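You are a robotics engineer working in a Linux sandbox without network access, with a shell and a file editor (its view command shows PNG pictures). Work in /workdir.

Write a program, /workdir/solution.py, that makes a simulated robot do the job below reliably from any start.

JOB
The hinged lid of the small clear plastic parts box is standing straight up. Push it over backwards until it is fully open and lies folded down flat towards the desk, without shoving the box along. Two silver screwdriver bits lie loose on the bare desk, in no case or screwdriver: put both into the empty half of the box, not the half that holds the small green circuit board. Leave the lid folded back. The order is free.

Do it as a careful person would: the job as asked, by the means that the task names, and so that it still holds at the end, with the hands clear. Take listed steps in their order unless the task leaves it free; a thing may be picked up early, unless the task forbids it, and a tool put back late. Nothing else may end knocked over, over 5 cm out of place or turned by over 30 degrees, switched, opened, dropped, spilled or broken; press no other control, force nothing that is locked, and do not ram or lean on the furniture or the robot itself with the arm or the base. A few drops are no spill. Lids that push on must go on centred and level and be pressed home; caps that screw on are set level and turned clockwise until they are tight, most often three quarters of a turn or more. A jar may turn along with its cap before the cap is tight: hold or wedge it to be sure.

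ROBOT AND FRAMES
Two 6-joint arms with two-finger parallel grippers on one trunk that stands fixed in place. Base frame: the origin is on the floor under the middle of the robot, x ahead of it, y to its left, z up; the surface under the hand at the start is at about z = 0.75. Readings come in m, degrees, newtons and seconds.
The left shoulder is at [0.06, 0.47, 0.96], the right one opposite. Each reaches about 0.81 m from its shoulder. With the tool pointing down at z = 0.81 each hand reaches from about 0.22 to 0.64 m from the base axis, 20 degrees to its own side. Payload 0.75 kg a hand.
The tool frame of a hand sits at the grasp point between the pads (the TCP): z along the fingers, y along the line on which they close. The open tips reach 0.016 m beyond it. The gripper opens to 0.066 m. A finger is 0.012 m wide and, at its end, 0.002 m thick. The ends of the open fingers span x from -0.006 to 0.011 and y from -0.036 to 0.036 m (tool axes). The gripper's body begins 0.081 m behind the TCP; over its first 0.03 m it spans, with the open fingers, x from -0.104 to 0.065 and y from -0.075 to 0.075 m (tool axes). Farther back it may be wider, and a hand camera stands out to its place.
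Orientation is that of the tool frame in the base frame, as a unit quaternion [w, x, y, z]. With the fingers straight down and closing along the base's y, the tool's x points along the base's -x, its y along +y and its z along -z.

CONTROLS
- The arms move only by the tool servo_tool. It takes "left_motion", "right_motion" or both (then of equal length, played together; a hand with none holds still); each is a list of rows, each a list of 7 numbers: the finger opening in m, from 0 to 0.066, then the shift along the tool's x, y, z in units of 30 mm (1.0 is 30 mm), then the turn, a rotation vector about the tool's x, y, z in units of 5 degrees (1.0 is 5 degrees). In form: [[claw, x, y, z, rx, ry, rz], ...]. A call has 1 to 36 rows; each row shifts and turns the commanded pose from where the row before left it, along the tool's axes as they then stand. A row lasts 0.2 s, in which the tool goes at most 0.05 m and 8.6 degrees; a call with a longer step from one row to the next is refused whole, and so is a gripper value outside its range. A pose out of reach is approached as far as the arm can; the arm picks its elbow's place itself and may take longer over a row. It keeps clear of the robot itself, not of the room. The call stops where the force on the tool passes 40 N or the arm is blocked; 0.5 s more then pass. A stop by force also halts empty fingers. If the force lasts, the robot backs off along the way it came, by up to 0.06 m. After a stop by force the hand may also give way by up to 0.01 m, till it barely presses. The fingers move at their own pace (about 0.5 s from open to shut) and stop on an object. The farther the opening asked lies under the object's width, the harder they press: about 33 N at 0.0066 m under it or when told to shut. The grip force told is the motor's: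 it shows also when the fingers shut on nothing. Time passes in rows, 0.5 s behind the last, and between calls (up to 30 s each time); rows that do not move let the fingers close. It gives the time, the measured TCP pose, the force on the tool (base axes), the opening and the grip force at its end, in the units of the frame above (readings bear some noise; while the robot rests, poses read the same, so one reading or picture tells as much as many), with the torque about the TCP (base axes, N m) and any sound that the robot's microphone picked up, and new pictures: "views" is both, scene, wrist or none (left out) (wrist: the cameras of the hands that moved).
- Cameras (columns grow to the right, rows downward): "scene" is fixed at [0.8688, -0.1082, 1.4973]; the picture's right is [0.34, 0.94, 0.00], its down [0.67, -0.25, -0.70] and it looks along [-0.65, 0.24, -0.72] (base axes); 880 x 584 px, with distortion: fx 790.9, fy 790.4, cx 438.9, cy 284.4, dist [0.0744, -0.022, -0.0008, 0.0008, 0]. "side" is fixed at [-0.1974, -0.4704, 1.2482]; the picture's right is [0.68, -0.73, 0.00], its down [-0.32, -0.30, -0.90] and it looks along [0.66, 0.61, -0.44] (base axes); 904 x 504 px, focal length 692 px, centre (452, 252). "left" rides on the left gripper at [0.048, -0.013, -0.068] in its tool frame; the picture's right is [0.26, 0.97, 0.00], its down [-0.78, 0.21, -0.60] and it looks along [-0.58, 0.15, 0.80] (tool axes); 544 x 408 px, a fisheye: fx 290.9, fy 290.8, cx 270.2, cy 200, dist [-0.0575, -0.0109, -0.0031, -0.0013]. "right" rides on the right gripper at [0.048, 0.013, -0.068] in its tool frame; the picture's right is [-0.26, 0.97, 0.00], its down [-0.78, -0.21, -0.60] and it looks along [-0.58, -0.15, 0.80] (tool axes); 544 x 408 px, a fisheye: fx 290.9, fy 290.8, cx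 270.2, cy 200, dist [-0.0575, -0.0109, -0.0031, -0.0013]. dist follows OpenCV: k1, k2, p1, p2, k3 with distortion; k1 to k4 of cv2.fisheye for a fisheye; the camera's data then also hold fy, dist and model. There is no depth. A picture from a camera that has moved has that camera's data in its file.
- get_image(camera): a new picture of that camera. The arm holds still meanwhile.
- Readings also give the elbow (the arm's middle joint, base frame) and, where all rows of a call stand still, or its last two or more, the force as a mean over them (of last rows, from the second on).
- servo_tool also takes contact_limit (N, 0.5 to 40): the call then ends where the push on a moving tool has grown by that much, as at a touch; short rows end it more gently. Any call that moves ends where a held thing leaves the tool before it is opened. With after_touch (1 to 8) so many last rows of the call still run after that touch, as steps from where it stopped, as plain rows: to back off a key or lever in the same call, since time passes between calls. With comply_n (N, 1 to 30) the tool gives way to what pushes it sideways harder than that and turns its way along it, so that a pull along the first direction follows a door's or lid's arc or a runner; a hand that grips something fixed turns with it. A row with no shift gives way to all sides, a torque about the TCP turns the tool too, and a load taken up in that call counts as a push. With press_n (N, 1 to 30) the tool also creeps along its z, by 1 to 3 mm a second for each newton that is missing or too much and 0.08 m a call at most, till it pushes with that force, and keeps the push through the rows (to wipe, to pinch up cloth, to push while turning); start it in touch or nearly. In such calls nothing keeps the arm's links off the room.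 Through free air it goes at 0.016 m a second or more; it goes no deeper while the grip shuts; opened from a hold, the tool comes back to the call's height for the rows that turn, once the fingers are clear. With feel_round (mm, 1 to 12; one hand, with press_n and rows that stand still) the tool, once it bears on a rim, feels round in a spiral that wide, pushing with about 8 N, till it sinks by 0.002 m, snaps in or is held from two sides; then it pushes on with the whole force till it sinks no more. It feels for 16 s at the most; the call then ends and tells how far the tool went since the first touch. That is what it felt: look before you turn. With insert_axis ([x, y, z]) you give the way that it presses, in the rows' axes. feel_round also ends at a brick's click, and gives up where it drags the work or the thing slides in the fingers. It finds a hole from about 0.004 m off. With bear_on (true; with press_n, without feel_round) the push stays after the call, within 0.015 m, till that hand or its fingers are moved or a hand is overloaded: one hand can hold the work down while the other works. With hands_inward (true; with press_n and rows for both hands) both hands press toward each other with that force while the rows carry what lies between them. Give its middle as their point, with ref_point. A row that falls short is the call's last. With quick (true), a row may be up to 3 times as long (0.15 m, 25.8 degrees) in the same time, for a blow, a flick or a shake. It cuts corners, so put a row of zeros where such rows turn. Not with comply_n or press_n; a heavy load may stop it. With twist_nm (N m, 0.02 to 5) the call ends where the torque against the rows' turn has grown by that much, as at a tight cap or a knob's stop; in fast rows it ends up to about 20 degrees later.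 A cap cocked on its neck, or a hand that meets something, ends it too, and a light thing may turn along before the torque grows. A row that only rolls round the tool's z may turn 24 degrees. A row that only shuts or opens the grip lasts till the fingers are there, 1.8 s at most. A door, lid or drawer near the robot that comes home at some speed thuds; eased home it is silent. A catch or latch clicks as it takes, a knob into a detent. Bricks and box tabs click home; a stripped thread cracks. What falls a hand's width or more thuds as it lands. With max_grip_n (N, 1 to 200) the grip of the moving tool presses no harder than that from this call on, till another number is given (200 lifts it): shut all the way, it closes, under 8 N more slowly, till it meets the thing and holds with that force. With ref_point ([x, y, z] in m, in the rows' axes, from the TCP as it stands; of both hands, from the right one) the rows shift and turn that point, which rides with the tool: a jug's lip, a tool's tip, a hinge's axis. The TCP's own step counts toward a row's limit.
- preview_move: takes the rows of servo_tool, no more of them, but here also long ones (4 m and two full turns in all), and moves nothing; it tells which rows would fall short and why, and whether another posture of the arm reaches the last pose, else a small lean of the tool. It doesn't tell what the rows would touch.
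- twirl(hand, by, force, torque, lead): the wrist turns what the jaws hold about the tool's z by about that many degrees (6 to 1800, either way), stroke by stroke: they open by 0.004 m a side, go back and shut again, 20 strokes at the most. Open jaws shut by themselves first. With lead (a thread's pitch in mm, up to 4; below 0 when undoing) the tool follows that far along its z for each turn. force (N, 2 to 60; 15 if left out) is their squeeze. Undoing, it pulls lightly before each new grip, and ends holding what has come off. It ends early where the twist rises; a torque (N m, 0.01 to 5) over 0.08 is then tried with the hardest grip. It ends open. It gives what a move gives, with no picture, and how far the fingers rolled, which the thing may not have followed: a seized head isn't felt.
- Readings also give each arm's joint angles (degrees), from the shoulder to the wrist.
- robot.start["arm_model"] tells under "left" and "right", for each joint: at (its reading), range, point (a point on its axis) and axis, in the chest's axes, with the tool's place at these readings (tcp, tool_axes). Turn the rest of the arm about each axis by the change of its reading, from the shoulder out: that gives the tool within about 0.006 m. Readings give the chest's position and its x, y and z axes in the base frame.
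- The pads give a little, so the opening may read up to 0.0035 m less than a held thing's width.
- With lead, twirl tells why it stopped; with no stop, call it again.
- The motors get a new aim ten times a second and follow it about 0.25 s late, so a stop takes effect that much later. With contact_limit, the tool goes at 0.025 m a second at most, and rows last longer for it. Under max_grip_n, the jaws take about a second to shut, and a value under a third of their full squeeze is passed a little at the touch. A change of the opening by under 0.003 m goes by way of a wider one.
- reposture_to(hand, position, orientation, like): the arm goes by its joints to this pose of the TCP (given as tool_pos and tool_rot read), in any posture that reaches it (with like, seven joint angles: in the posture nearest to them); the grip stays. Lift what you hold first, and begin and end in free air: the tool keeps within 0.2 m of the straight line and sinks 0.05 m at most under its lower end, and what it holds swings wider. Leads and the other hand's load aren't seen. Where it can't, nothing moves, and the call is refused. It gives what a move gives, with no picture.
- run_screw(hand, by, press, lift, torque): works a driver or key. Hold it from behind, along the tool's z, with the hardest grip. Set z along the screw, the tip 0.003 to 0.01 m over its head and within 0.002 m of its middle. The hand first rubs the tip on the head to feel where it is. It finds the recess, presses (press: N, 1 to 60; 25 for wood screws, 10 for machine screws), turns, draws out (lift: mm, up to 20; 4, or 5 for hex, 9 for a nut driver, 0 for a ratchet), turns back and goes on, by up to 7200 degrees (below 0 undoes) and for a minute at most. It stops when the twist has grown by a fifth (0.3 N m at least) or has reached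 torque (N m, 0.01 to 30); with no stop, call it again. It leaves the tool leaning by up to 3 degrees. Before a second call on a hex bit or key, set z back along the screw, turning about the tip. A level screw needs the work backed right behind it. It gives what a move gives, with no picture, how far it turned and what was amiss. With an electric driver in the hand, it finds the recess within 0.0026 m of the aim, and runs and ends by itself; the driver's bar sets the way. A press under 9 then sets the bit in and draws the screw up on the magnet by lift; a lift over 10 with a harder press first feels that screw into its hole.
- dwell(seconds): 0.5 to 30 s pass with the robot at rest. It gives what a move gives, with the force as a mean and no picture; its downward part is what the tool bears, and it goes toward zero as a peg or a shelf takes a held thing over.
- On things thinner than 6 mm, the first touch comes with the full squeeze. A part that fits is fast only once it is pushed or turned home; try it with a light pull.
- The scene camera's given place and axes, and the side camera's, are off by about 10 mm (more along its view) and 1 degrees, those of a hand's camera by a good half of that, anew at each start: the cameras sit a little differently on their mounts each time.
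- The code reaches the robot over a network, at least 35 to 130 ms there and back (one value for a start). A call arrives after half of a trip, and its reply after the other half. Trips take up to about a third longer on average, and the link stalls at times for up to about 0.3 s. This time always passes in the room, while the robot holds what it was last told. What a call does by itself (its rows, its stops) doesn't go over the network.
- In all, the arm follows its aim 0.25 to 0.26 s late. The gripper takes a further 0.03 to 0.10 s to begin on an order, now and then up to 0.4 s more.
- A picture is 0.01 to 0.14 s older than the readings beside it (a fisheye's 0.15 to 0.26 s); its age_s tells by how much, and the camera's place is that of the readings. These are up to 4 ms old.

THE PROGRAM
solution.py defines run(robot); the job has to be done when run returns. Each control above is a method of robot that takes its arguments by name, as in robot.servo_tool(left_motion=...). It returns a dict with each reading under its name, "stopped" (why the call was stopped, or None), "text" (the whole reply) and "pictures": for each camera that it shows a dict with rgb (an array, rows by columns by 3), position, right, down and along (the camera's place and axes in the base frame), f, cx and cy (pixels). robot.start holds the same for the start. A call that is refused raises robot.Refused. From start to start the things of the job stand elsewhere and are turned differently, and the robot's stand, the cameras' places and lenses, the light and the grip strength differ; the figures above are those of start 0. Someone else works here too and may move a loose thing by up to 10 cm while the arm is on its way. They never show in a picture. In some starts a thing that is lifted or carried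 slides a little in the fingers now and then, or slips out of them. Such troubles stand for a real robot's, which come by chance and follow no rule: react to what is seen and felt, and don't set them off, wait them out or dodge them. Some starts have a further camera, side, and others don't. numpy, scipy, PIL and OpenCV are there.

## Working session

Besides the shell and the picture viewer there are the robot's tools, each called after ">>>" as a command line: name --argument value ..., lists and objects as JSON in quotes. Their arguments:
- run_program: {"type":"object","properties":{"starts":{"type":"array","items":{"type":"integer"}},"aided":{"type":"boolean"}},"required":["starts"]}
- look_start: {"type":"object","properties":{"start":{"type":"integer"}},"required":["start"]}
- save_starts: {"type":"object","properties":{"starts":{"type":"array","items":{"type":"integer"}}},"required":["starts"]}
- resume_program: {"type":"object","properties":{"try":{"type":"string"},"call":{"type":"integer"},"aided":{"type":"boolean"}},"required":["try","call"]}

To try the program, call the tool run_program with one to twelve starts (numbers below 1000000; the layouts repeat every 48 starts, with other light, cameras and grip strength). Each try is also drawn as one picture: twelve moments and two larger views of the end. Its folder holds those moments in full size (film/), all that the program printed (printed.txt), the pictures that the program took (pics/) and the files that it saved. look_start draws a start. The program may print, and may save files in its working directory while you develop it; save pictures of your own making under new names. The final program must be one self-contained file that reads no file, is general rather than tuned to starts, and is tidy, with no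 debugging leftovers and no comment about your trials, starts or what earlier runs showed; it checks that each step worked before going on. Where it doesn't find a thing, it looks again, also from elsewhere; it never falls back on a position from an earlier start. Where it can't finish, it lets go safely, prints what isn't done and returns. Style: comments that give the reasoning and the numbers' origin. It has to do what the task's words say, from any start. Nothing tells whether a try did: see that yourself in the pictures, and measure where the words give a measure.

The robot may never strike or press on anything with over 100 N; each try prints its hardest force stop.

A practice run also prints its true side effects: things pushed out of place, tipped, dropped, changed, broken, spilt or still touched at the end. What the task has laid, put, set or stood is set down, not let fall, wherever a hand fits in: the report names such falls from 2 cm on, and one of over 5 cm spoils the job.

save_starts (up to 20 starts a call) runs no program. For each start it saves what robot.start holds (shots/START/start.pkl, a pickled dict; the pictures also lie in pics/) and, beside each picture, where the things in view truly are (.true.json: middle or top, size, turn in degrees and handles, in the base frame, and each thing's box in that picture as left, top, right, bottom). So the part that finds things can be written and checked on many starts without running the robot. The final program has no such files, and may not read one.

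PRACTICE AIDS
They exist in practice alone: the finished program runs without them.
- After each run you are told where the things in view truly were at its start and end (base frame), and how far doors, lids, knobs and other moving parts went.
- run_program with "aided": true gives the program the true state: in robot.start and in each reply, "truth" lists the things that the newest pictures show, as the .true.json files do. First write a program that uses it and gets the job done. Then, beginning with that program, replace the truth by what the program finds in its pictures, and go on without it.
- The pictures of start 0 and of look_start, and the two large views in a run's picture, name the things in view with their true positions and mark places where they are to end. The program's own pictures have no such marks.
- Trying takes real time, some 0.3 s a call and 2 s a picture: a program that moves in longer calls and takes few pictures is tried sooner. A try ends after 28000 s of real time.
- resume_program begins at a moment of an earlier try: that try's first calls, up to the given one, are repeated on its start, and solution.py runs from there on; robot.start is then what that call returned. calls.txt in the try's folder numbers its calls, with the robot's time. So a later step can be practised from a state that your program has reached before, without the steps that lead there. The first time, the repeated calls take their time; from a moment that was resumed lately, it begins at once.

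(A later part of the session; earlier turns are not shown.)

```bash
cd /workdir; cat src/p2_view.py src/p3_find.py src/p4_plan.py
```

```text
from p1_motion import *
import copy
# ---8<---

BENCH_MIDDLE, BENCH_HALF = np.array([0.47, 0.0, DESK]), (0.32, 0.6)      # all of the desk that a hand can get to

# Outline of a fingertip as the hand camera sees it: outer edge, near corner, far corner, inner edge (tool frame).
FINGER_OUTLINE = np.array([[0.0155, 0.009, -0.009], [0.008, 0.0, 0.016], [-0.002, 0.0, 0.016],
                           [-0.0115, 0.0025, -0.009]])


def grid(centre, half, step, z, yaw=0.0):
    """Level grid of points; its rows follow one another along heading `yaw`, its columns to the left of that."""
    along, across = (np.arange(-round(size / step), round(size / step) + 1) * step for size in half)
    return at_height(centre, z) + along[:, None, None] * unit(yaw) + across[None, :, None] * unit(yaw + 90)


def colours(rgb):
    """Four layers: how much greyer than the desk a pixel is, how much greener, whether it is bare wood, how bright.

    Ratios of the channels don't change with light and shade, and taking them against the desk's own removes
    the camera's colour cast. In log(red / blue), steel is 0.15 to 0.3 greyer than the wood.
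    """
    red, green, blue = np.log(rgb + 6.0).transpose(2, 0, 1)
    warm, yellow = red - blue, green - blue
    clipped = rgb > 250
    brown = (warm > 0.15) & (yellow > 0.35 * warm) & (yellow < 0.95 * warm) & (green > np.log(70)) & ~clipped[..., 0]
    desk_warm, desk_yellow = (np.median(warm[brown]), np.median(yellow[brown])) if brown.sum() > 500 else (0.45, 0.27)
    less_warm, less_yellow = desk_warm - warm, desk_yellow - yellow
    # Under the lamp red clips first: then green against blue tells (0.6 as strongly); after green, only white does.
    grey = np.where(clipped[..., 0], np.minimum(less_warm, less_yellow / 0.6), less_warm)
    grey[clipped[..., 1] & ~clipped[..., 2]] = 0.0
    greenness = np.where(clipped[..., 0], 0.0, less_warm - less_yellow)
    grey, greenness = (cv2.GaussianBlur(layer, (0, 0), 0.7) for layer in (grey, greenness))
    wood = (np.abs(grey) < 0.15) & (np.abs(greenness) < 0.1) & (green > np.log(45))
    return np.dstack([grey, greenness, wood, rgb.mean(axis=2)]).astype(np.float32)


class View:
    """A picture with its camera: maps between points in the base frame and pixels."""

    def __init__(self, picture, shift=(0.0, 0.0, 0.0)):
        self.rgb = np.asarray(picture["rgb"], np.float32)
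        self.place = np.array(picture["position"]) + shift
        self.axes = Rotation.from_matrix([picture["right"], picture["down"], picture["along"]]).as_matrix()
        self.focal = np.array([picture["f"], picture.get("fy", picture["f"])])
        self.centre = np.array([picture["cx"], picture["cy"]])
        self.fisheye = picture.get("model") == "fisheye"
        self.dist = np.r_[picture.get("dist", []), np.zeros(5)]
        self.layers = colours(self.rgb)

    def pixels(self, points):
        """Where points show. Those far off the lens's axis, where its formula folds over, go off the picture."""
        x, y, z = np.moveaxis((np.asarray(points) - self.place) @ self.axes.T, -1, 0)
        radius = np.hypot(x, y) + 1e-9
        angle, d = np.arctan2(radius, z), self.dist
        if self.fisheye:
            bent = angle * np.polyval([d[3], d[2], d[1], d[0], 1.0], angle ** 2)
            flat, seen = np.stack([x, y], -1) * (bent / radius)[..., None], angle < 1.0
        else:
            x, y = x / z, y / z
            r2 = x * x + y * y
            gain = np.polyval([d[4], d[1], d[0], 1.0], r2)
            flat = np.stack([x * gain + 2 * d[2] * x * y + d[3] * (r2 + 2 * x * x),
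                             y * gain + 2 * d[3] * x * y + d[2] * (r2 + 2 * y * y)], -1)
            seen = angle < 0.9
        return np.where(seen[..., None], flat * self.focal + self.centre, -100.0)

    def sample(self, points, image=None):
        """The layers' (or another image's) values at a grid of points; zero where the picture doesn't show them."""
        where = self.pixels(points).astype(np.float32)
        return cv2.remap(self.layers if image is None else image, where[..., 0], where[..., 1], cv2.INTER_LINEAR)

    def field(self, z):
        """A 1 mm grid over the part of the desk that this camera shows sharply enough."""
        if not self.fisheye:
            return grid(BENCH_MIDDLE, BENCH_HALF, 0.001, z)
        height = self.place[2] - z
        return grid(self.place + 0.8 * height * self.axes[2], (0.85 * height + 0.02,) * 2, 0.001, z)

    def turned(self, pivot, turn):
        """The same picture, its camera turned about a point."""
        view = copy.copy(self)
        view.place, view.axes = pivot + turn.apply(self.place - pivot), turn.apply(self.axes)
        return view

    def at_level(self, point, z):
        """Where the line of sight to a point crosses the height z."""
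        return self.place + (point - self.place) * (z - self.place[2]) / (point[2] - self.place[2])


def finger_shift(pictures, tcp, axes):
    """How far the hand camera sits from its given place (tool frame), found from the open fingertips.

    The camera's mount is off by some 5 mm, more than a bit is wide. The fingers stay put in its pictures
    while the desk passes behind them, so in the brightest value of each pixel they alone are dark.
    """
    view = View(pictures[-1])
    bright = np.log(np.max([np.mean(picture["rgb"], axis=2) for picture in pictures], axis=0) + 20.0)
    apexes, found = [], []
    for side in (-1.0, 1.0):
        outline = tcp + (FINGER_OUTLINE + [0.0, OPEN / 2, 0.0]) * [1.0, side, 1.0] @ axes.T
        corners = view.pixels(outline)
        wedge = np.zeros((101, 101), np.uint8)
        cv2.fillPoly(wedge, [np.round((corners - corners[1] + 50) * 16).astype(np.int32)], 1, shift=4)
        rim = cv2.morphologyEx(wedge, cv2.MORPH_GRADIENT, cv2.getStructuringElement(cv2.MORPH_ELLIPSE, (7, 7)))
        rim = rim * (np.hypot(*np.mgrid[-50:51, -50:51]) < 30)
        inside, outside = rim * wedge, rim * (1 - wedge)
        contrast = cv2.filter2D(bright, -1, outside / outside.sum() - inside / inside.sum())
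        rows, columns = np.indices(contrast.shape)
        contrast[np.hypot(columns - corners[1, 0], rows - corners[1, 1]) > 55] = -1.0
        apexes.append(outline[1])
        found.append(np.unravel_index(contrast.argmax(), contrast.shape)[::-1])
    fit = least_squares(lambda shift: (view.pixels(apexes - axes @ shift) - found).ravel(), np.zeros(3), x_scale=1e-3)
    # The mount is off by 6 mm or so along each axis; four times that, or a poor fit, means the tips weren't seen.
    return fit.x if np.abs(fit.x).max() < 0.025 and np.abs(fit.fun).max() < 4.0 else None
from p2_view import *
from collections import namedtuple
# ---8<---

BIT_Z = DESK + 0.002                         # a bit is a 4 mm hexagon, 26 mm long
BOARD_Z = DESK + 0.005                       # the board measures 44 by 48 mm
FLOOR_Z = DESK + 0.002                       # the box measures 126 by 74 by 22 mm
HINGE_Z = DESK + 0.023
BOX_HALF, BOX_DEPTH, LID_LENGTH = 0.063, 0.075, 0.077
LID_UP, LID_FLAT = 95.0, 170.0               # degrees from shut; the hinge stops at 170
FOLDED = 165.0                               # the pictures give the lid's angle to about 4 degrees

Bit = namedtuple("Bit", "place axis quality")


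class Box:
    """The box's own frame: u along the hinge towards the empty half, v backwards, from the hinge's middle."""

    def __init__(self, board, yaw):
        self.board, self.yaw = board, yaw
        self.u, self.v = unit(yaw), unit(yaw + 90)
        self.hinge = at_height(board + 0.031 * self.u + 0.038 * self.v, HINGE_Z)
        self.empty_half = self.point(0.03, -0.038, FLOOR_Z)

    def point(self, u, v, z):
        return at_height(self.hinge + u * self.u + v * self.v, z)

    def matches(self, other):
        """The same box unmoved, but for the errors of the hands' readings."""
        return apart(self.board, other.board) < 0.025 and abs(wrap(self.yaw - other.yaw)) < 20

    def local(self, points):
        return np.moveaxis((points - self.hinge) @ np.array([self.u, self.v, UP]).T, -1, 0)

    def along_lid(self, angle):
        return -np.cos(np.radians(angle)) * self.v + np.sin(np.radians(angle)) * UP

    def outside(self, points, u_range=(-BOX_HALF, BOX_HALF), v_range=(-BOX_DEPTH, 0.0)):
        """Distance, seen from above, from a rectangle of this frame (the box's body); negative inside it."""
        u, v, _ = self.local(points)
        du, dv = (np.maximum(low - x, x - high) for x, (low, high) in ((u, u_range), (v, v_range)))
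        return np.hypot(np.maximum(du, 0), np.maximum(dv, 0)) + np.minimum(np.maximum(du, dv), 0)

    def from_lid(self, points, angle):
        offsets, along = points - self.hinge, self.along_lid(angle)
        nearest = (np.clip(offsets @ self.u, -BOX_HALF, BOX_HALF)[..., None] * self.u
                   + np.clip(offsets @ along, 0.0, LID_LENGTH)[..., None] * along)
        return np.linalg.norm(offsets - nearest, axis=-1)

    def clearance(self, points, angle):
        """Distance from the walls, the divider and the lid at this angle."""
        level = np.minimum(np.abs(self.outside(points)), self.outside(points, (0.0, 0.0)))
        return np.minimum(np.hypot(level, np.maximum(points[..., 2] - HINGE_Z, 0.0)), self.from_lid(points, angle))

    def hides(self, view, point, margin):
        """Whether the line of sight to a point on the desk runs through the box, whose hinges look like bits."""
        return min(self.outside(view.at_level(point, z)) for z in np.linspace(BIT_Z, HINGE_Z, 4)) < margin


def find_box(view):
    """The box, placed by its green board, or None. The plastic itself hardly shows."""
    points = view.field(BOARD_Z)
    _, greenness, _, brightness = view.sample(points).transpose(2, 0, 1)
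    best, best_fill = None, 0.92             # green parts of the drone fill less of their bounding rectangle
    for level in (0.12, 0.18, 0.26):         # glare and the clear lid wash the green out, from 0.6 down to 0.25
        mask = ((greenness > level) & (brightness > 25)).astype(np.uint8)
        mask = cv2.morphologyEx(mask, cv2.MORPH_OPEN, np.ones((3, 3)))
        for contour in cv2.findContours(mask, cv2.RETR_EXTERNAL, cv2.CHAIN_APPROX_SIMPLE)[0]:
            (column, row), size, angle = cv2.minAreaRect(contour)
            if min(size) < 38 or max(size) > 55:
                continue
            place = points[0, 0] + [row * 0.001, column * 0.001, 0.0]
            patch = view.sample(grid(place, (0.03, 0.03), 0.001, BOARD_Z, -angle))[..., 1]
            board, border = patch[10:-10, 10:-10], np.r_[patch[0], patch[-1], patch[:, 0], patch[:, -1]]
            # The end with the holes and the amber tape is the least green, and points at the empty half.
            ends = [board[-15:, 8:-8].mean(), board[8:-8, -15:].mean(), board[:15, 8:-8].mean(), board[8:-8, :15].mean()]
            green = np.percentile(board, 75)
            fill = cv2.contourArea(cv2.convexHull(contour)) / np.prod(size)
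            if fill > best_fill and np.median(border) < 0.3 * green and np.diff(np.sort(ends))[0] > 0.12 * green:
                best, best_fill = Box(place, wrap(90 * np.argmin(ends) - angle)), fill
    return best


def grey_excess(layers):
    """How much greyer than its surroundings each point of a 1 mm grid is."""
    grey = np.where(layers[..., 3] < 1, 0.4, layers[..., 0])
    ground = cv2.medianBlur(np.clip(grey * 250 + 100, 0, 255).astype(np.uint8), 21) / 250.0 - 0.4
    return cv2.GaussianBlur(grey - np.minimum(ground, 0.15), (0, 0), 0.8)


def find_bits(view):
    """Steel-grey strips of a bit's size with bare wood all round, the clearest first."""
    points = view.field(BIT_Z)
    layers = view.sample(points)
    excess, found = grey_excess(layers), []
    for level in (0.04, 0.06, 0.09, 0.13, 0.18):
        _, labels, boxes, _ = cv2.connectedComponentsWithStats((excess > level).astype(np.uint8))
        for label in np.flatnonzero((boxes[:, 4] > 35) & (boxes[:, 2:4].max(axis=1) < 37)):
            left, top, wide, high = boxes[label, :4]
            window = np.s_[max(top - 8, 0):top + high + 8, max(left - 8, 0):left + wide + 8]
            blob = labels[window] == label
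            gap = cv2.distanceTransform((~blob).astype(np.uint8), cv2.DIST_L2, 3)
            ring = (gap > 2.5) & (gap < 7)
            spots, near = points[window][blob], layers[window]
            axis = np.linalg.eigh(np.cov(spots[:, :2].T))[1][:, 1]
            length = np.ptp(spots[:, :2] @ axis) * 1000 + 1
            width = blob.sum() / length
            peak, clutter = np.percentile(excess[window][blob], 90), np.percentile(excess[window][ring], 95)
            # Sizes count at about half the peak. Black things are grey too, but far darker than the wood.
            if (0.25 < level / peak < 0.62 and 17 < length < 34 and width < 7 and clutter < 0.45 * peak
                    and near[ring, 2].mean() > 0.85 and near[blob, 3].mean() > 0.72 * near[ring, 3].mean()):
                quality = min(peak, 0.22) - 2.5 * max(clutter, 0) - 0.006 * abs(length - 26) - 0.02 * max(width - 5, 0)
                found.append(Bit(spots.mean(axis=0), heading(axis), quality))
    bits = []
    for bit in sorted(found, key=lambda bit: -bit.quality):
        if bit.quality > 0.02 and all(apart(bit.place, other.place) > 0.008 for other in bits):
            bits.append(bit)
    return bits


def loose_bits(view, box):
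    """The bits that lie on the desk, outside the box; the box is taken from this same picture if it shows it."""
    here = find_box(view)
    return [bit for bit in find_bits(view) if not (here or box).hides(view, bit.place, 0.007 if here else 0.015)]


def trace_bit(view, bit):
    """Finds a bit again from close by, within 8 mm of where it was. Returns it and its thick end, or (None, 0).

    Only 15 mm of a bit are hexagon; the fingers can't hold the 2 mm neck. Glints make the neck look as grey
    as the shank, so the ends are told by how far apart their two edges lie: the shank's about 1 mm more.
    The thick end is given as that difference in mm, positive if it lies along the bit's heading.
    """
    step = 0.00025
    bar = cv2.GaussianBlur(np.pad(np.ones((105, 13), np.float32), 12), (0, 0), 2.0)
    fits = []
    for axis in bit.axis + np.arange(-12, 13, 3):
        points = grid(bit.place, (0.024, 0.0125), step, bit.place[2], axis)
        grey = view.sample(points)[..., 0]
        excess = np.clip(grey - np.median(grey), 0.0, 0.2)
        _, score, _, (column, row) = cv2.minMaxLoc(cv2.matchTemplate(excess, bar, cv2.TM_CCOEFF_NORMED))
        fits.append(Bit(points[row + bar.shape[0] // 2, column + bar.shape[1] // 2], axis, score))
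    bit = max(fits, key=lambda fit: fit.quality)
    if bit.quality < 0.6:
        return None, 0.0
    red, _, blue = np.log(view.sample(grid(bit.place, (0.01, 0.0035), step, bit.place[2], bit.axis), view.rgb) + 6.0).T
    widths = []
    for end in (np.s_[:, :26], np.s_[:, -26:]):
        edges = np.diff(cv2.GaussianBlur((red - blue)[end], (9, 1), 2.0), axis=0) ** 2
        edges = (edges / (edges.max(axis=0) + 1e-12)).mean(axis=1)
        edges, across = np.maximum(edges - np.percentile(edges, 15), 1e-6), np.arange(len(edges)) * step * 1000
        widths.append(2 * np.average(np.abs(across - np.average(across, weights=edges)), weights=edges))
    return bit, widths[1] - widths[0]


def bits_inside(view, box):
    """Places of the bits in the empty half. Two that touch make one blob, so they are counted by its area."""
    points = grid(box.empty_half, (0.045, 0.05), 0.001, FLOOR_Z + 0.002, box.yaw)
    excess = grey_excess(view.sample(points))
    # The box's edges show as grey lines too, but a millimetre wide.
    thick = cv2.morphologyEx(excess, cv2.MORPH_OPEN, cv2.getStructuringElement(cv2.MORPH_CROSS, (3, 3)))
    floor = box.outside(points, (0.003, BOX_HALF - 0.003), (0.003 - BOX_DEPTH, -0.003)) < 0
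    count, labels = cv2.connectedComponents(((thick > 0.055) & floor).astype(np.uint8))
    found = []
    for label in range(1, count):
        blob = labels == label
        peak = np.percentile(thick[blob], 90)
        area = (blob & (thick > 0.45 * peak)).sum()
        if peak > 0.08 and area > 30:
            found += [points[blob].mean(axis=0)] * (2 if area > 150 else 1)
    return found


def lid_angle(views, box):
    """The angle at which the lid's three free edges best match thin pale lines in the pictures."""
    angles = np.arange(46.0, 181.0, 2.0)
    scores = np.zeros(len(angles))
    slides, shares = np.arange(-0.003, 0.0031, 0.0005)[:, None, None], np.linspace(0.0, 1.0, 60)[None, :, None]
    for view in views:
        shade = view.layers[..., 0] + 0.5 * np.log(view.layers[..., 3] + 20.0)
        lines = np.clip(cv2.GaussianBlur(shade, (0, 0), 0.7) - cv2.GaussianBlur(shade, (0, 0), 2.0), -0.03, 0.03)
        for index, angle in enumerate(angles):
            along = box.along_lid(angle)
            edges = [(LID_LENGTH + slides) * along + (2 * shares - 1) * (BOX_HALF - 0.004) * box.u]
            edges += [(0.012 + shares * (LID_LENGTH - 0.016)) * along + side * (BOX_HALF + slides) * box.u
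                      for side in (-1, 1)]
            scores[index] += sum(view.sample(box.hinge + edge, lines).mean(axis=1).max() for edge in edges)
    return min(angles[scores.argmax()], LID_FLAT)
from p3_find import *
from scipy.ndimage import binary_opening, distance_transform_edt, gaussian_filter1d, map_coordinates
from scipy.sparse import coo_matrix
from scipy.sparse.csgraph import dijkstra
# ---8<---

TALL = DESK + 0.1                            # things other than bare wood are taken to be this high
CARRY = DESK + 0.042                         # over the box's walls, yet a bit that slips has not far to fall
FARTHEST = 0.69                              # from the shoulder, with the fingers leaning by 33 degrees

Pose = namedtuple("Pose", "tip yaw lean cost")


def hand_points(opening):
    """Points on the underside of the hand, from the middle of the fingertips (tool frame, from its outline)."""
    points = []
    for back in (0.0, 0.01, 0.02, 0.032, 0.045, 0.056, 0.068, 0.082):        # the fingers widen over 68 mm
        share = min(back / 0.068, 1.0)
        for x in np.linspace(-0.005 - 0.026 * share, 0.005 + 0.02 * share, 3):
            points += [[x, side * (opening / 2 + 0.002 + 0.025 * share), -back] for side in (-1, 1)]
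    for xs, ys, back in ((np.linspace(-0.035, 0.03, 5), np.linspace(-0.075, 0.075, 9), 0.097),      # rail
                         (np.linspace(0.04, 0.065, 3), np.linspace(-0.025, 0.025, 3), 0.084),       # hand camera
                         (np.linspace(-0.107, -0.05, 4), np.linspace(-0.025, 0.025, 3), 0.111)):    # housing opposite
        points += [[x, y, -back] for x in xs for y in ys]
    return np.array(points)


class Desk:
    """Where the desk is bare, as the distance of each spot from the nearest thing other than the box."""

    STEP = 0.005

    def __init__(self, views, box):
        self.points = grid(BENCH_MIDDLE, BENCH_HALF, self.STEP, DESK)
        bare = box.outside(self.points) < 0.012
        for view in views:
            near = np.linalg.norm(self.points - view.place, axis=-1) < 0.38
            bare |= binary_opening((view.sample(self.points)[..., 2] > 0.5) & near, np.ones((3, 3)))
        things = binary_opening(~bare, np.ones((3, 3)))      # what is under 15 mm wide is flat: bits, leads
        self.gaps = (distance_transform_edt(~things) - distance_transform_edt(things)) * self.STEP

    def gap(self, points):
        cells = (points[..., :2] - self.points[0, 0, :2]) / self.STEP
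        return map_coordinates(self.gaps, np.moveaxis(cells, -1, 0), order=1, mode="nearest")

    def risk(self, points):
        """Cost of having the hand's points low over or beside things of unknown height."""
        beside, above = 0.03 - self.gap(points), TALL + 0.015 - points[..., 2]
        depths = np.clip(np.minimum(beside, above), 0.0, 0.04) / 0.01
        return depths.max() ** 2 + 0.25 * np.sum(depths ** 2)

    def way(self, arm, start, end, box, lid):
        """A way to carry a bit, and whether it may be taken low.

        It keeps over bare wood and off the lid and the board's half, so that a bit that slips can be picked up again.
        """
        points = self.points[::2, ::2]
        gaps = np.minimum(self.gaps[::2, ::2], box.from_lid(points + (CARRY + 0.02 - DESK) * UP, lid) + 0.05 * (lid >= FOLDED))
        shunned = np.minimum(box.outside(points, u_range=(-BOX_HALF, 0.0)),
                             box.outside(points, v_range=(0.0, LID_LENGTH * (lid >= FOLDED))))
        beyond = np.linalg.norm((points - arm.shoulder)[..., :2], axis=-1) > FARTHEST
        cost = (1 + (np.clip(0.06 - gaps, 0, 0.06) / 0.012) ** 2 + (np.clip(0.03 - shunned, 0, 0.03) / 0.008) ** 2
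                + 500 * beyond).ravel()
        flat = points.reshape(-1, 3)
        index = np.arange(len(flat)).reshape(points.shape[:2])
        pairs = np.hstack([[a.ravel(), b.ravel()] for a, b in (
            (index[1:], index[:-1]), (index[:, 1:], index[:, :-1]),
            (index[1:, 1:], index[:-1, :-1]), (index[1:, :-1], index[:-1, 1:]))])
        weights = cost[pairs].sum(axis=0) * np.linalg.norm(flat[pairs[0]] - flat[pairs[1]], axis=1)
        first, last = (np.linalg.norm((flat - point)[:, :2], axis=1).argmin() for point in (start, end))
        _, towards = dijkstra(coo_matrix((weights, pairs), shape=(len(flat),) * 2), directed=False, indices=last,
                              return_predecessors=True)
        cells = [first]
        while cells[-1] != last:
            cells.append(towards[cells[-1]])
        way = gaussian_filter1d(flat[cells], 1.5, axis=0, mode="nearest")[2:-2:2]
        return list(way) + [end], gaps.ravel()[cells].min() > 0.008


def best_pose(arm, options, opening, desk, clearance):
    """The cheapest of the options that the arm reaches and that keeps clear of the box, or None.

    clearance(points) is the distance from the box's parts. The hand is truly up to 6 degrees from where it is
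    read, so what is needed grows with the distance from the fingertips: 3 mm there, 12 mm at the rail.
    """
    outline, rated = hand_points(opening), []
    needed = 0.003 + 0.075 * np.linalg.norm(outline, axis=1)
    for option in options:
        axes = attitude(option.yaw, option.lean)
        if arm.stretch(option.tip, axes) > REACH or abs(wrap(option.yaw - arm.bearing(option.tip))) > 160:
            continue
        points = option.tip + outline @ axes.T
        spare = (clearance(points) / needed).min()
        if spare > 1.0:
            cost = option.cost + desk.risk(points) + 4 * max(2.5 - spare, 0.0) ** 2
            rated.append(option._replace(cost=cost))
    for option in sorted(rated, key=lambda option: option.cost):
        if arm.joints_allow(option.tip, option.lean):
            return option
    return None


def leans(yaw, pitches, rolls):
    """(lean, pitch, roll) for the fingers tilted along the hand's heading and across it."""
    return [((pitch * unit(yaw) + roll * unit(yaw + 90))[:2], pitch, roll) for pitch in pitches for roll in rolls]


def plan_grasp(arm, bit, desk, box, lid, failed=()):
    """A tilt along the bit is harmless, and the pads turn a bit that lies askew; a tilt across it lifts one finger.

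    `failed` holds the headings with which this bit has been missed.
    """
    options = []
    for skew in range(-45, 46, 15):
        for yaw in (bit.axis + skew, bit.axis + skew + 180):
            cost = (skew / 22) ** 2 + 5 * sum(abs(wrap(yaw - other)) < 10 for other in failed)
            options += [Pose(at_height(bit.place, DESK), yaw, lean, cost + (pitch / 12) ** 2 + (roll / 4) ** 2)
                        for lean, pitch, roll in leans(yaw, range(-35, 36, 5), range(-12, 13, 4))]
    return best_pose(arm, options, 0.024, desk, lambda points: box.clearance(points, lid))


def plan_place(arm, desk, box, taken):
    """In the empty half, beside what lies there. Facing across the hinge keeps the board in the hand's view."""
    options = []
    for u in (0.024, 0.03, 0.036):
        for v in (-0.047, -0.038, -0.029):
            tip = box.point(u, v, FLOOR_Z + 0.004)
            crowding = sum((max(0.02 - apart(tip, other), 0.0) / 0.007) ** 2 for other in taken)
            for yaw in (box.yaw + 90, box.yaw - 90):
                options += [Pose(tip, yaw, lean, crowding + (pitch / 14) ** 2 + (roll / 14) ** 2)
                            for lean, pitch, roll in leans(yaw, range(-24, 25, 4), range(-24, 25, 4))
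                            if np.hypot(pitch, roll) < 27]
    return best_pose(arm, options, 0.011, desk, lambda points: box.clearance(points, LID_FLAT))


def plan_stopover(giver, taker, desk, box, lid):
    """A bare spot out of the lid's way that both arms reach; the bit is laid pointing at the taker's shoulder."""
    points = desk.points.reshape(-1, 3)
    room = np.minimum(desk.gaps.ravel(), box.outside(points, v_range=(-BOX_DEPTH, LID_LENGTH)) - 0.01)
    giving, taking = (np.linalg.norm((points - arm.shoulder)[:, :2], axis=1) for arm in (giver, taker))
    cost = ((np.clip(0.07 - room, 0, None) / 0.01) ** 2 + (np.clip(giving - 0.6, 0, None) / 0.04) ** 2
            + (np.clip(taking - 0.58, 0, None) / 0.03) ** 2 + np.linalg.norm(points - giver.tip, axis=1) / 0.1)
    cost[(room < 0.025) | (np.maximum(giving, taking) > FARTHEST - 0.03)] = np.inf
    if not np.isfinite(cost.min()):
        return None
    tip = at_height(points[cost.argmin()], DESK + 0.003)
    options = [Pose(tip, yaw, lean, (pitch / 14) ** 2 + (roll / 14) ** 2)
               for yaw in (taker.bearing(tip), taker.bearing(tip) + 180)
               for lean, pitch, roll in leans(yaw, range(-27, 28, 3), range(-27, 28, 3))]
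    return best_pose(giver, options, 0.011, desk, lambda points: box.clearance(points, lid))
```

```bash
cd /workdir; grep -v ' \. ' runs/014_start37/dev.txt | cut -c1-190 | head -150; cat tmp/data.py tmp/mont.py
```

```text
   0.0  > survey 
  39.6  <survey Box([0.3643 -0.2034] 174) [Bit([0.2941 -0.2460] ax-153 q0.19), Bit([0.5090 0.2093] ax85 q0.17), Bit([0.6199 0.3734] ax146 q0.06), Bit([0.4655 0.0790] ax120 q0.04), Bit([0.587
  39.6  > open_lid 
  39.6   > inspect  right
  45.1    pic 16 lid 94.8 [0.374, -0.191, 0.773] 176.0 f [0.299, -0.227, 0.752] c [0.506, 0.204, 0.752]
  46.8    pic 17 lid 94.8 [0.374, -0.191, 0.773] 176.0 f [0.299, -0.227, 0.752] c [0.506, 0.204, 0.752]
  46.8   <inspect Box([0.3764 -0.2013] 174) lid 92.0 tilt [-0.1 -3.1]
  51.1   > bits_near  right [0.3714 -0.2460 0.7500] 0.120
  51.1    pic 18 lid 94.8 [0.374, -0.191, 0.773] 176.0 f [0.299, -0.227, 0.752] c [0.506, 0.204, 0.752]
  51.1   < bits_near [Bit([0.4352 -0.3068] ax157 q0.08)]
  51.1   > in_lids_way  right Bit([0.4352 -0.3068] ax157 q0.08)
  51.1    < plan_grasp Pose([0.4352 -0.3068 0.7500] yaw-53 lean[  9. -25.] c58.8)
  51.1   < in_lids_way True
  51.1   < plan_grasp Pose([0.4352 -0.3068 0.7500] yaw7 lean[0. 0.] c35.4)
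  51.1   < plan_grasp Pose([0.4352 -0.3068 0.7500] yaw-8 lean[ 4. -9.] c26.5)
  51.1   > inspect  right
  55.8    pic 19 lid 94.8 [0.374, -0.191, 0.773] 176.0 f [0.299, -0.227, 0.752] c [0.506, 0.204, 0.752]
  57.5    pic 20 lid 94.8 [0.374, -0.191, 0.773] 176.0 f [0.299, -0.227, 0.752] c [0.506, 0.204, 0.752]
  57.5   <inspect Box([0.3764 -0.2007] 174) lid 92.0 tilt [-0.3 -3.2]
  57.5   > tip_lid  right
  57.5    > stroke  right [[0.3721 -0.2395 0.8310], [0.3754 -0.2097 0.8310], [0.3757 -0.2075 0.8310], [0.3759 -0.2054 0.8310], [0.3761 -0.2032 0.8308], [0.3764 -0.2011 0.8306], [0.3766 -0.19
  57.5     < best_pose Pose([0.3773 -0.1928 0.8332] yaw-96 lean[ 0. -0.] c0.0)
  65.3  > open_lid 
  65.3   > inspect  right
  68.7    pic 21 lid 65.4 [0.374, -0.19, 0.773] 176.0 f [0.299, -0.227, 0.752] c [0.506, 0.204, 0.752]
  70.5    pic 22 lid 65.4 [0.374, -0.19, 0.773] 176.0 f [0.299, -0.227, 0.752] c [0.506, 0.204, 0.752]
  70.5   <inspect Box([0.3758 -0.1993] 174) lid 64.0 tilt [ 0.2 -3.3]
  74.9   > bits_near  right [0.3711 -0.2441 0.7500] 0.120
  74.9    pic 23 lid 65.4 [0.374, -0.19, 0.773] 176.0 f [0.299, -0.227, 0.752] c [0.506, 0.204, 0.752]
  74.9   < bits_near [Bit([0.4347 -0.3058] ax158 q0.07)]
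  74.9   > in_lids_way  right Bit([0.4347 -0.3058] ax158 q0.07)
  74.9    < plan_grasp Pose([0.4347 -0.3058 0.7500] yaw-52 lean[  9. -25.] c56.9)
  74.9   < in_lids_way True
  74.9   < plan_grasp Pose([0.4347 -0.3058 0.7500] yaw-7 lean[ 4. -9.] c25.1)
  74.9   < plan_grasp Pose([0.4347 -0.3058 0.7500] yaw-7 lean[ 4. -9.] c25.1)
  74.9   > pick  right Bit([0.4347 -0.3058] ax158 q0.07)
  74.9    < plan_grasp Pose([0.4347 -0.3058 0.7500] yaw-7 lean[ 4. -9.] c25.1)
  79.6    > bits_near  right [0.4347 -0.3058 0.7520] 0.025
  79.6     pic 24 lid 65.4 [0.374, -0.19, 0.773] 176.0 f [0.299, -0.227, 0.752] c [0.506, 0.204, 0.752]
  79.6    < bits_near []
  81.3    pic 25 lid 65.4 [0.374, -0.19, 0.773] 176.0 f [0.299, -0.227, 0.752] c [0.506, 0.204, 0.752]
  81.3    < trace_bit [None, 0.000]
  81.3   ! pick Trouble('the bit is no longer where it was')
  81.3  > open_lid 
  81.3   > inspect  right
  87.9    pic 26 lid 65.4 [0.374, -0.19, 0.773] 176.0 f [0.299, -0.227, 0.752] c [0.506, 0.204, 0.752]
  89.6    pic 27 lid 65.4 [0.374, -0.19, 0.773] 176.0 f [0.299, -0.227, 0.752] c [0.506, 0.204, 0.752]
  89.6   <inspect Box([0.3749 -0.1976] 173) lid 66.0 tilt [ 0.6 -3.5]
  93.8   > bits_near  right [0.3695 -0.2423 0.7500] 0.120
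  93.8    pic 28 lid 65.4 [0.374, -0.19, 0.773] 176.0 f [0.299, -0.227, 0.752] c [0.506, 0.204, 0.752]
  93.8   < bits_near [Bit([0.4344 -0.3034] ax154 q0.10), Bit([0.3056 -0.2284] ax-152 q0.05)]
  93.8   > in_lids_way  right Bit([0.4344 -0.3034] ax154 q0.10)
  93.8    < plan_grasp Pose([0.4344 -0.3034 0.7500] yaw-56 lean[ 14. -21.] c50.4)
  93.8   < in_lids_way True
  93.8   < plan_grasp Pose([0.4344 -0.3034 0.7500] yaw-11 lean[  8. -10.] c24.5)
  93.8   < plan_grasp Pose([0.4344 -0.3034 0.7500] yaw-11 lean[  8. -10.] c24.4)
  93.8   > pick  right Bit([0.4344 -0.3034] ax154 q0.10)
  93.8    < plan_grasp Pose([0.4344 -0.3034 0.7500] yaw4 lean[ 0. -4.] c28.2)
  98.6    > bits_near  right [0.4344 -0.3034 0.7520] 0.025
  98.6     pic 29 lid 65.4 [0.374, -0.19, 0.773] 176.0 f [0.299, -0.227, 0.752] c [0.506, 0.204, 0.752]
  98.6    < bits_near []
 100.3    pic 30 lid 65.4 [0.374, -0.19, 0.773] 176.0 f [0.299, -0.227, 0.752] c [0.506, 0.204, 0.752]
 100.3    < trace_bit [None, 0.000]
 100.3   ! pick Trouble('the bit is no longer where it was')
 100.3  > open_lid 
 100.3   > inspect  right
 107.5    pic 31 lid 65.4 [0.374, -0.19, 0.773] 176.0 f [0.299, -0.227, 0.752] c [0.506, 0.204, 0.752]
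 109.2    pic 32 lid 65.4 [0.374, -0.19, 0.773] 176.0 f [0.299, -0.227, 0.752] c [0.506, 0.204, 0.752]
 109.2   <inspect Box([0.3759 -0.1998] 174) lid 64.0 tilt [ 0.1 -3.2]
 113.6   > bits_near  right [0.3709 -0.2445 0.7500] 0.120
 113.6    pic 33 lid 65.4 [0.374, -0.19, 0.773] 176.0 f [0.299, -0.227, 0.752] c [0.506, 0.204, 0.752]
 113.6   < bits_near [Bit([0.3058 -0.2297] ax-152 q0.03)]
 113.6   > in_lids_way  right Bit([0.3058 -0.2297] ax-152 q0.03)
 113.6    < plan_grasp Pose([0.3058 -0.2297 0.7500] yaw73 lean[  8. -13.] c65.1)
 113.6   < in_lids_way True
 113.6   < plan_grasp Pose([0.3058 -0.2297 0.7500] yaw43 lean[-3.  3.] c12.1)
 113.6   < plan_grasp Pose([0.3058 -0.2297 0.7500] yaw43 lean[-3.  3.] c10.9)
 113.6   > pick  right Bit([0.3058 -0.2297] ax-152 q0.03)
 113.6    < plan_grasp Pose([0.3058 -0.2297 0.7500] yaw43 lean[-3.  3.] c12.1)
 119.1    > bits_near  right [0.3058 -0.2297 0.7520] 0.025
 119.1     pic 34 lid 65.4 [0.374, -0.19, 0.773] 176.0 f [0.299, -0.227, 0.752] c [0.506, 0.204, 0.752]
 119.1    < bits_near [Bit([0.3004 -0.2352] ax-153 q0.18)]
 121.0    pic 35 lid 65.4 [0.374, -0.19, 0.773] 176.0 f [0.299, -0.227, 0.752] c [0.506, 0.204, 0.752]
 121.0    < trace_bit [Bit([0.2998 -0.2355] ax-153 q0.93), -1.156]
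 122.5    pic 36 lid 65.4 [0.374, -0.19, 0.773] 176.0 f [0.299, -0.227, 0.752] c [0.506, 0.204, 0.752]
 122.5    < trace_bit [Bit([0.2996 -0.2359] ax-153 q0.94), -1.203]
 122.5    > straddle  right Bit([0.2996 -0.2359] ax-153 q0.94) Pose([0.3058 -0.2297 0.7500] yaw43 lean[-3.  3.] c12.1) -0.004
 124.8     > lower right 0.742
 129.8     pic 37 lid 65.4 [0.374, -0.19, 0.773] 176.0 f [0.299, -0.227, 0.752] c [0.506, 0.204, 0.752]
 129.8     < trace_bit [Bit([0.3009 -0.2344] ax-153 q0.86), -1.094]
 131.2    > lower right 0.748
 135.7  > deliver  right
 135.7   > lay_aside  right
 135.7    < plan_stopover Pose([0.4250 -0.0500 0.7530] yaw49 lean[-9.  8.] c0.8)
 135.7    > carry  right Pose([0.4250 -0.0500 0.7530] yaw49 lean[-9.  8.] c0.8)
 141.8    > set_down  right Pose([0.4250 -0.0500 0.7530] yaw49 lean[-9.  8.] c0.8)
 144.4     > lower right 0.744
 153.4  > open_lid 
 153.4   > inspect  right
 162.8    pic 38 lid 65.4 [0.374, -0.19, 0.773] 176.0 f [0.416, -0.048, 0.752] c [0.506, 0.204, 0.752]
 164.5    pic 39 lid 65.4 [0.374, -0.19, 0.773] 176.0 f [0.416, -0.048, 0.752] c [0.506, 0.204, 0.752]
 164.5   <inspect Box([0.3757 -0.2008] 173) lid 64.0 tilt [-0.3 -3. ]
 168.7   > bits_near  right [0.3704 -0.2455 0.7500] 0.120
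 168.7    pic 40 lid 65.4 [0.374, -0.19, 0.773] 176.0 f [0.416, -0.048, 0.752] c [0.506, 0.204, 0.752]
 168.7   < bits_near []
 168.7   > inspect  right
 173.1    pic 41 lid 65.4 [0.374, -0.19, 0.773] 176.0 f [0.416, -0.048, 0.752] c [0.506, 0.204, 0.752]
 174.9    pic 42 lid 65.4 [0.374, -0.19, 0.773] 176.0 f [0.416, -0.048, 0.752] c [0.506, 0.204, 0.752]
 174.9   <inspect Box([0.3760 -0.1999] 174) lid 64.0 tilt [ 0.1 -3.2]
 174.9   > raise_lid  right
 174.9    > stroke  right [[0.3838 -0.1296 0.7972], [0.3764 -0.1969 0.8440]]
 174.9     < best_pose Pose([0.3764 -0.1969 0.8440] yaw-96 lean[ 0. -0.] c0.0)
 183.3  > open_lid 
 183.3   > inspect  right
 186.5    pic 43 lid 96.5 [0.374, -0.191, 0.773] 176.0 f [0.416, -0.048, 0.752] c [0.506, 0.204, 0.752]
 188.3    pic 44 lid 96.5 [0.374, -0.191, 0.773] 176.0 f [0.416, -0.048, 0.752] c [0.506, 0.204, 0.752]
 188.3   <inspect Box([0.3767 -0.1999] 174) lid 94.0 tilt [-0.1 -3.3]
 192.8   > bits_near  right [0.3720 -0.2447 0.7500] 0.120
 192.8    pic 45 lid 96.5 [0.374, -0.191, 0.773] 176.0 f [0.416, -0.048, 0.752] c [0.506, 0.204, 0.752]
 192.8   < bits_near []
 192.8   > inspect  right
 197.2    pic 46 lid 96.5 [0.374, -0.191, 0.773] 176.0 f [0.416, -0.048, 0.752] c [0.506, 0.204, 0.752]
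 198.9    pic 47 lid 96.5 [0.374, -0.191, 0.773] 176.0 f [0.416, -0.048, 0.752] c [0.506, 0.204, 0.752]
 198.9   <inspect Box([0.3747 -0.1995] 174) lid 94.0 tilt [ 0.3 -3. ]
 198.9   > fold_lid  right
 198.9    > stroke  right [[0.3784 -0.1668 0.8309], [0.3751 -0.1966 0.8309], [0.3745 -0.2017 0.8303], [0.3739 -0.2069 0.8292], [0.3734 -0.2119 0.8278], [0.3728 -0.2169 0.8259], [0.3723 -0.22
 198.9     < best_pose Pose([0.3686 -0.2551 0.7911] yaw-96 lean[ 0. -0.] c0.0)
 207.3    > lower right 0.783
 212.3  > open_lid 
 212.3   > inspect  right
 216.9    pic 48 lid 170.0 [0.362, -0.187, 0.773] -178.0 f [0.416, -0.048, 0.752] c [0.506, 0.204, 0.752]
 218.7    pic 49 lid 170.0 [0.362, -0.187, 0.773] -178.0 f [0.416, -0.048, 0.752] c [0.506, 0.204, 0.752]
 218.7   <inspect Box([0.3609 -0.1976] -180) lid 170.0 tilt [-0.6 -3.7]
 218.7  > fetch  Bit([0.4250 -0.0500] ax49 q1.00)
 224.9   > bits_near  right [0.4250 -0.0500 0.7520] 0.130
 224.9    pic 50 lid 170.0 [0.362, -0.187, 0.773] -178.0 f [0.416, -0.048, 0.752] c [0.506, 0.204, 0.752]
 224.9   < bits_near [Bit([0.4221 -0.0584] ax56 q0.19)]
 224.9   > pick  right Bit([0.4221 -0.0584] ax56 q0.19)
 224.9    < plan_grasp Pose([0.4221 -0.0584 0.7500] yaw-109 lean[-1. 11.] c4.4)
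 233.6    > bits_near  right [0.4221 -0.0584 0.7520] 0.025
 233.6     pic 51 lid 170.0 [0.362, -0.187, 0.773] -178.0 f [0.416, -0.048, 0.752] c [0.506, 0.204, 0.752]
 233.6    < bits_near [Bit([0.4219 -0.0484] ax55 q0.09)]
 235.3    pic 52 lid 170.0 [0.362, -0.187, 0.773] -178.0 f [0.416, -0.048, 0.752] c [0.506, 0.204, 0.752]
 235.3    < trace_bit [Bit([0.4207 -0.0536] ax55 q0.80), 1.393]
 236.9    pic 53 lid 170.0 [0.362, -0.187, 0.773] -178.0 f [0.416, -0.048, 0.752] c [0.506, 0.204, 0.752]
 236.9    < trace_bit [Bit([0.4208 -0.0543] ax55 q0.81), 1.471]
 236.9    > straddle  right Bit([0.4208 -0.0543] ax55 q0.81) Pose([0.4221 -0.0584 0.7500] yaw-109 lean[-1. 11.] c4.4) 0.004
 239.2     > lower right 0.742
 245.2     pic 54 lid 170.0 [0.362, -0.187, 0.773] -178.0 f [0.416, -0.048, 0.752] c [0.506, 0.204, 0.752]
 245.2     < trace_bit [Bit([0.4199 -0.0546] ax55 q0.82), 1.139]
import sys;sys.path[:0]=['/workdir/tmp','/workdir/src','/workdir']
from mont import *
from p2_view import *
def load007():
    out=[]
    for s in (7,13,18,25,26,29):
        L=pickle.load(open(f'/workdir/runs/007_start{s}/log.pkl','rb'))
        T={}
        for e in L:
            for t in e['truth']: T.setdefault(t['name']+('*' if 'top' in t and 'box' in t['name'] else ''),t)
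        for side in ('left','right'):
            E=[e for e in L if e['side']==side and e['tag']=='survey']
            sh=finger_shift([e['pic'] for e in E],E[-1]['tcp'],E[-1]['axes'])
            for e in L:
                if e['side']==side:
                    e['view']=View(e['pic'],e['axes']@sh);e['s']=s;e['T']=T;out.append(e)
    return out
import glob
def loadrun(d):
    P=pickle.load(open(d+'/pics.pkl','rb'))
    mounts={p['cam']:p['mount'] for p in P if p['mount'] is not None}
    for i,p in enumerate(P):
        p['pic']['rgb']=cv2.imdecode(p['pic']['rgb'],1);p['i']=i;p['run']=d.split('/')[-1]
        p['shift']=p['pose'][1]@mounts[p['cam']] if p['cam'] in mounts else np.zeros(3)
    return P
def view(p): return View(p['pic'],p['shift'])
import pickle,sys,cv2,numpy as np
def mont(ims,cols,scale=1):
    ims=[cv2.resize(i,None,fx=scale,fy=scale,interpolation=cv2.INTER_AREA if scale<1 else cv2.INTER_CUBIC) for i in ims]
    h=max(i.shape[0] for i in ims);w=max(i.shape[1] for i in ims)
    rows=(len(ims)+cols-1)//cols
    o=np.zeros((rows*h,cols*w,3),np.uint8)
    for k,i in enumerate(ims):
        if i.ndim==2:i=np.dstack([i]*3)
        o[k//cols*h:k//cols*h+i.shape[0],k%cols*w:k%cols*w+i.shape[1]]=i
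    return o
def save(n,im): cv2.imwrite('/workdir/tmp/'+n,np.ascontiguousarray(im[...,::-1]))
```

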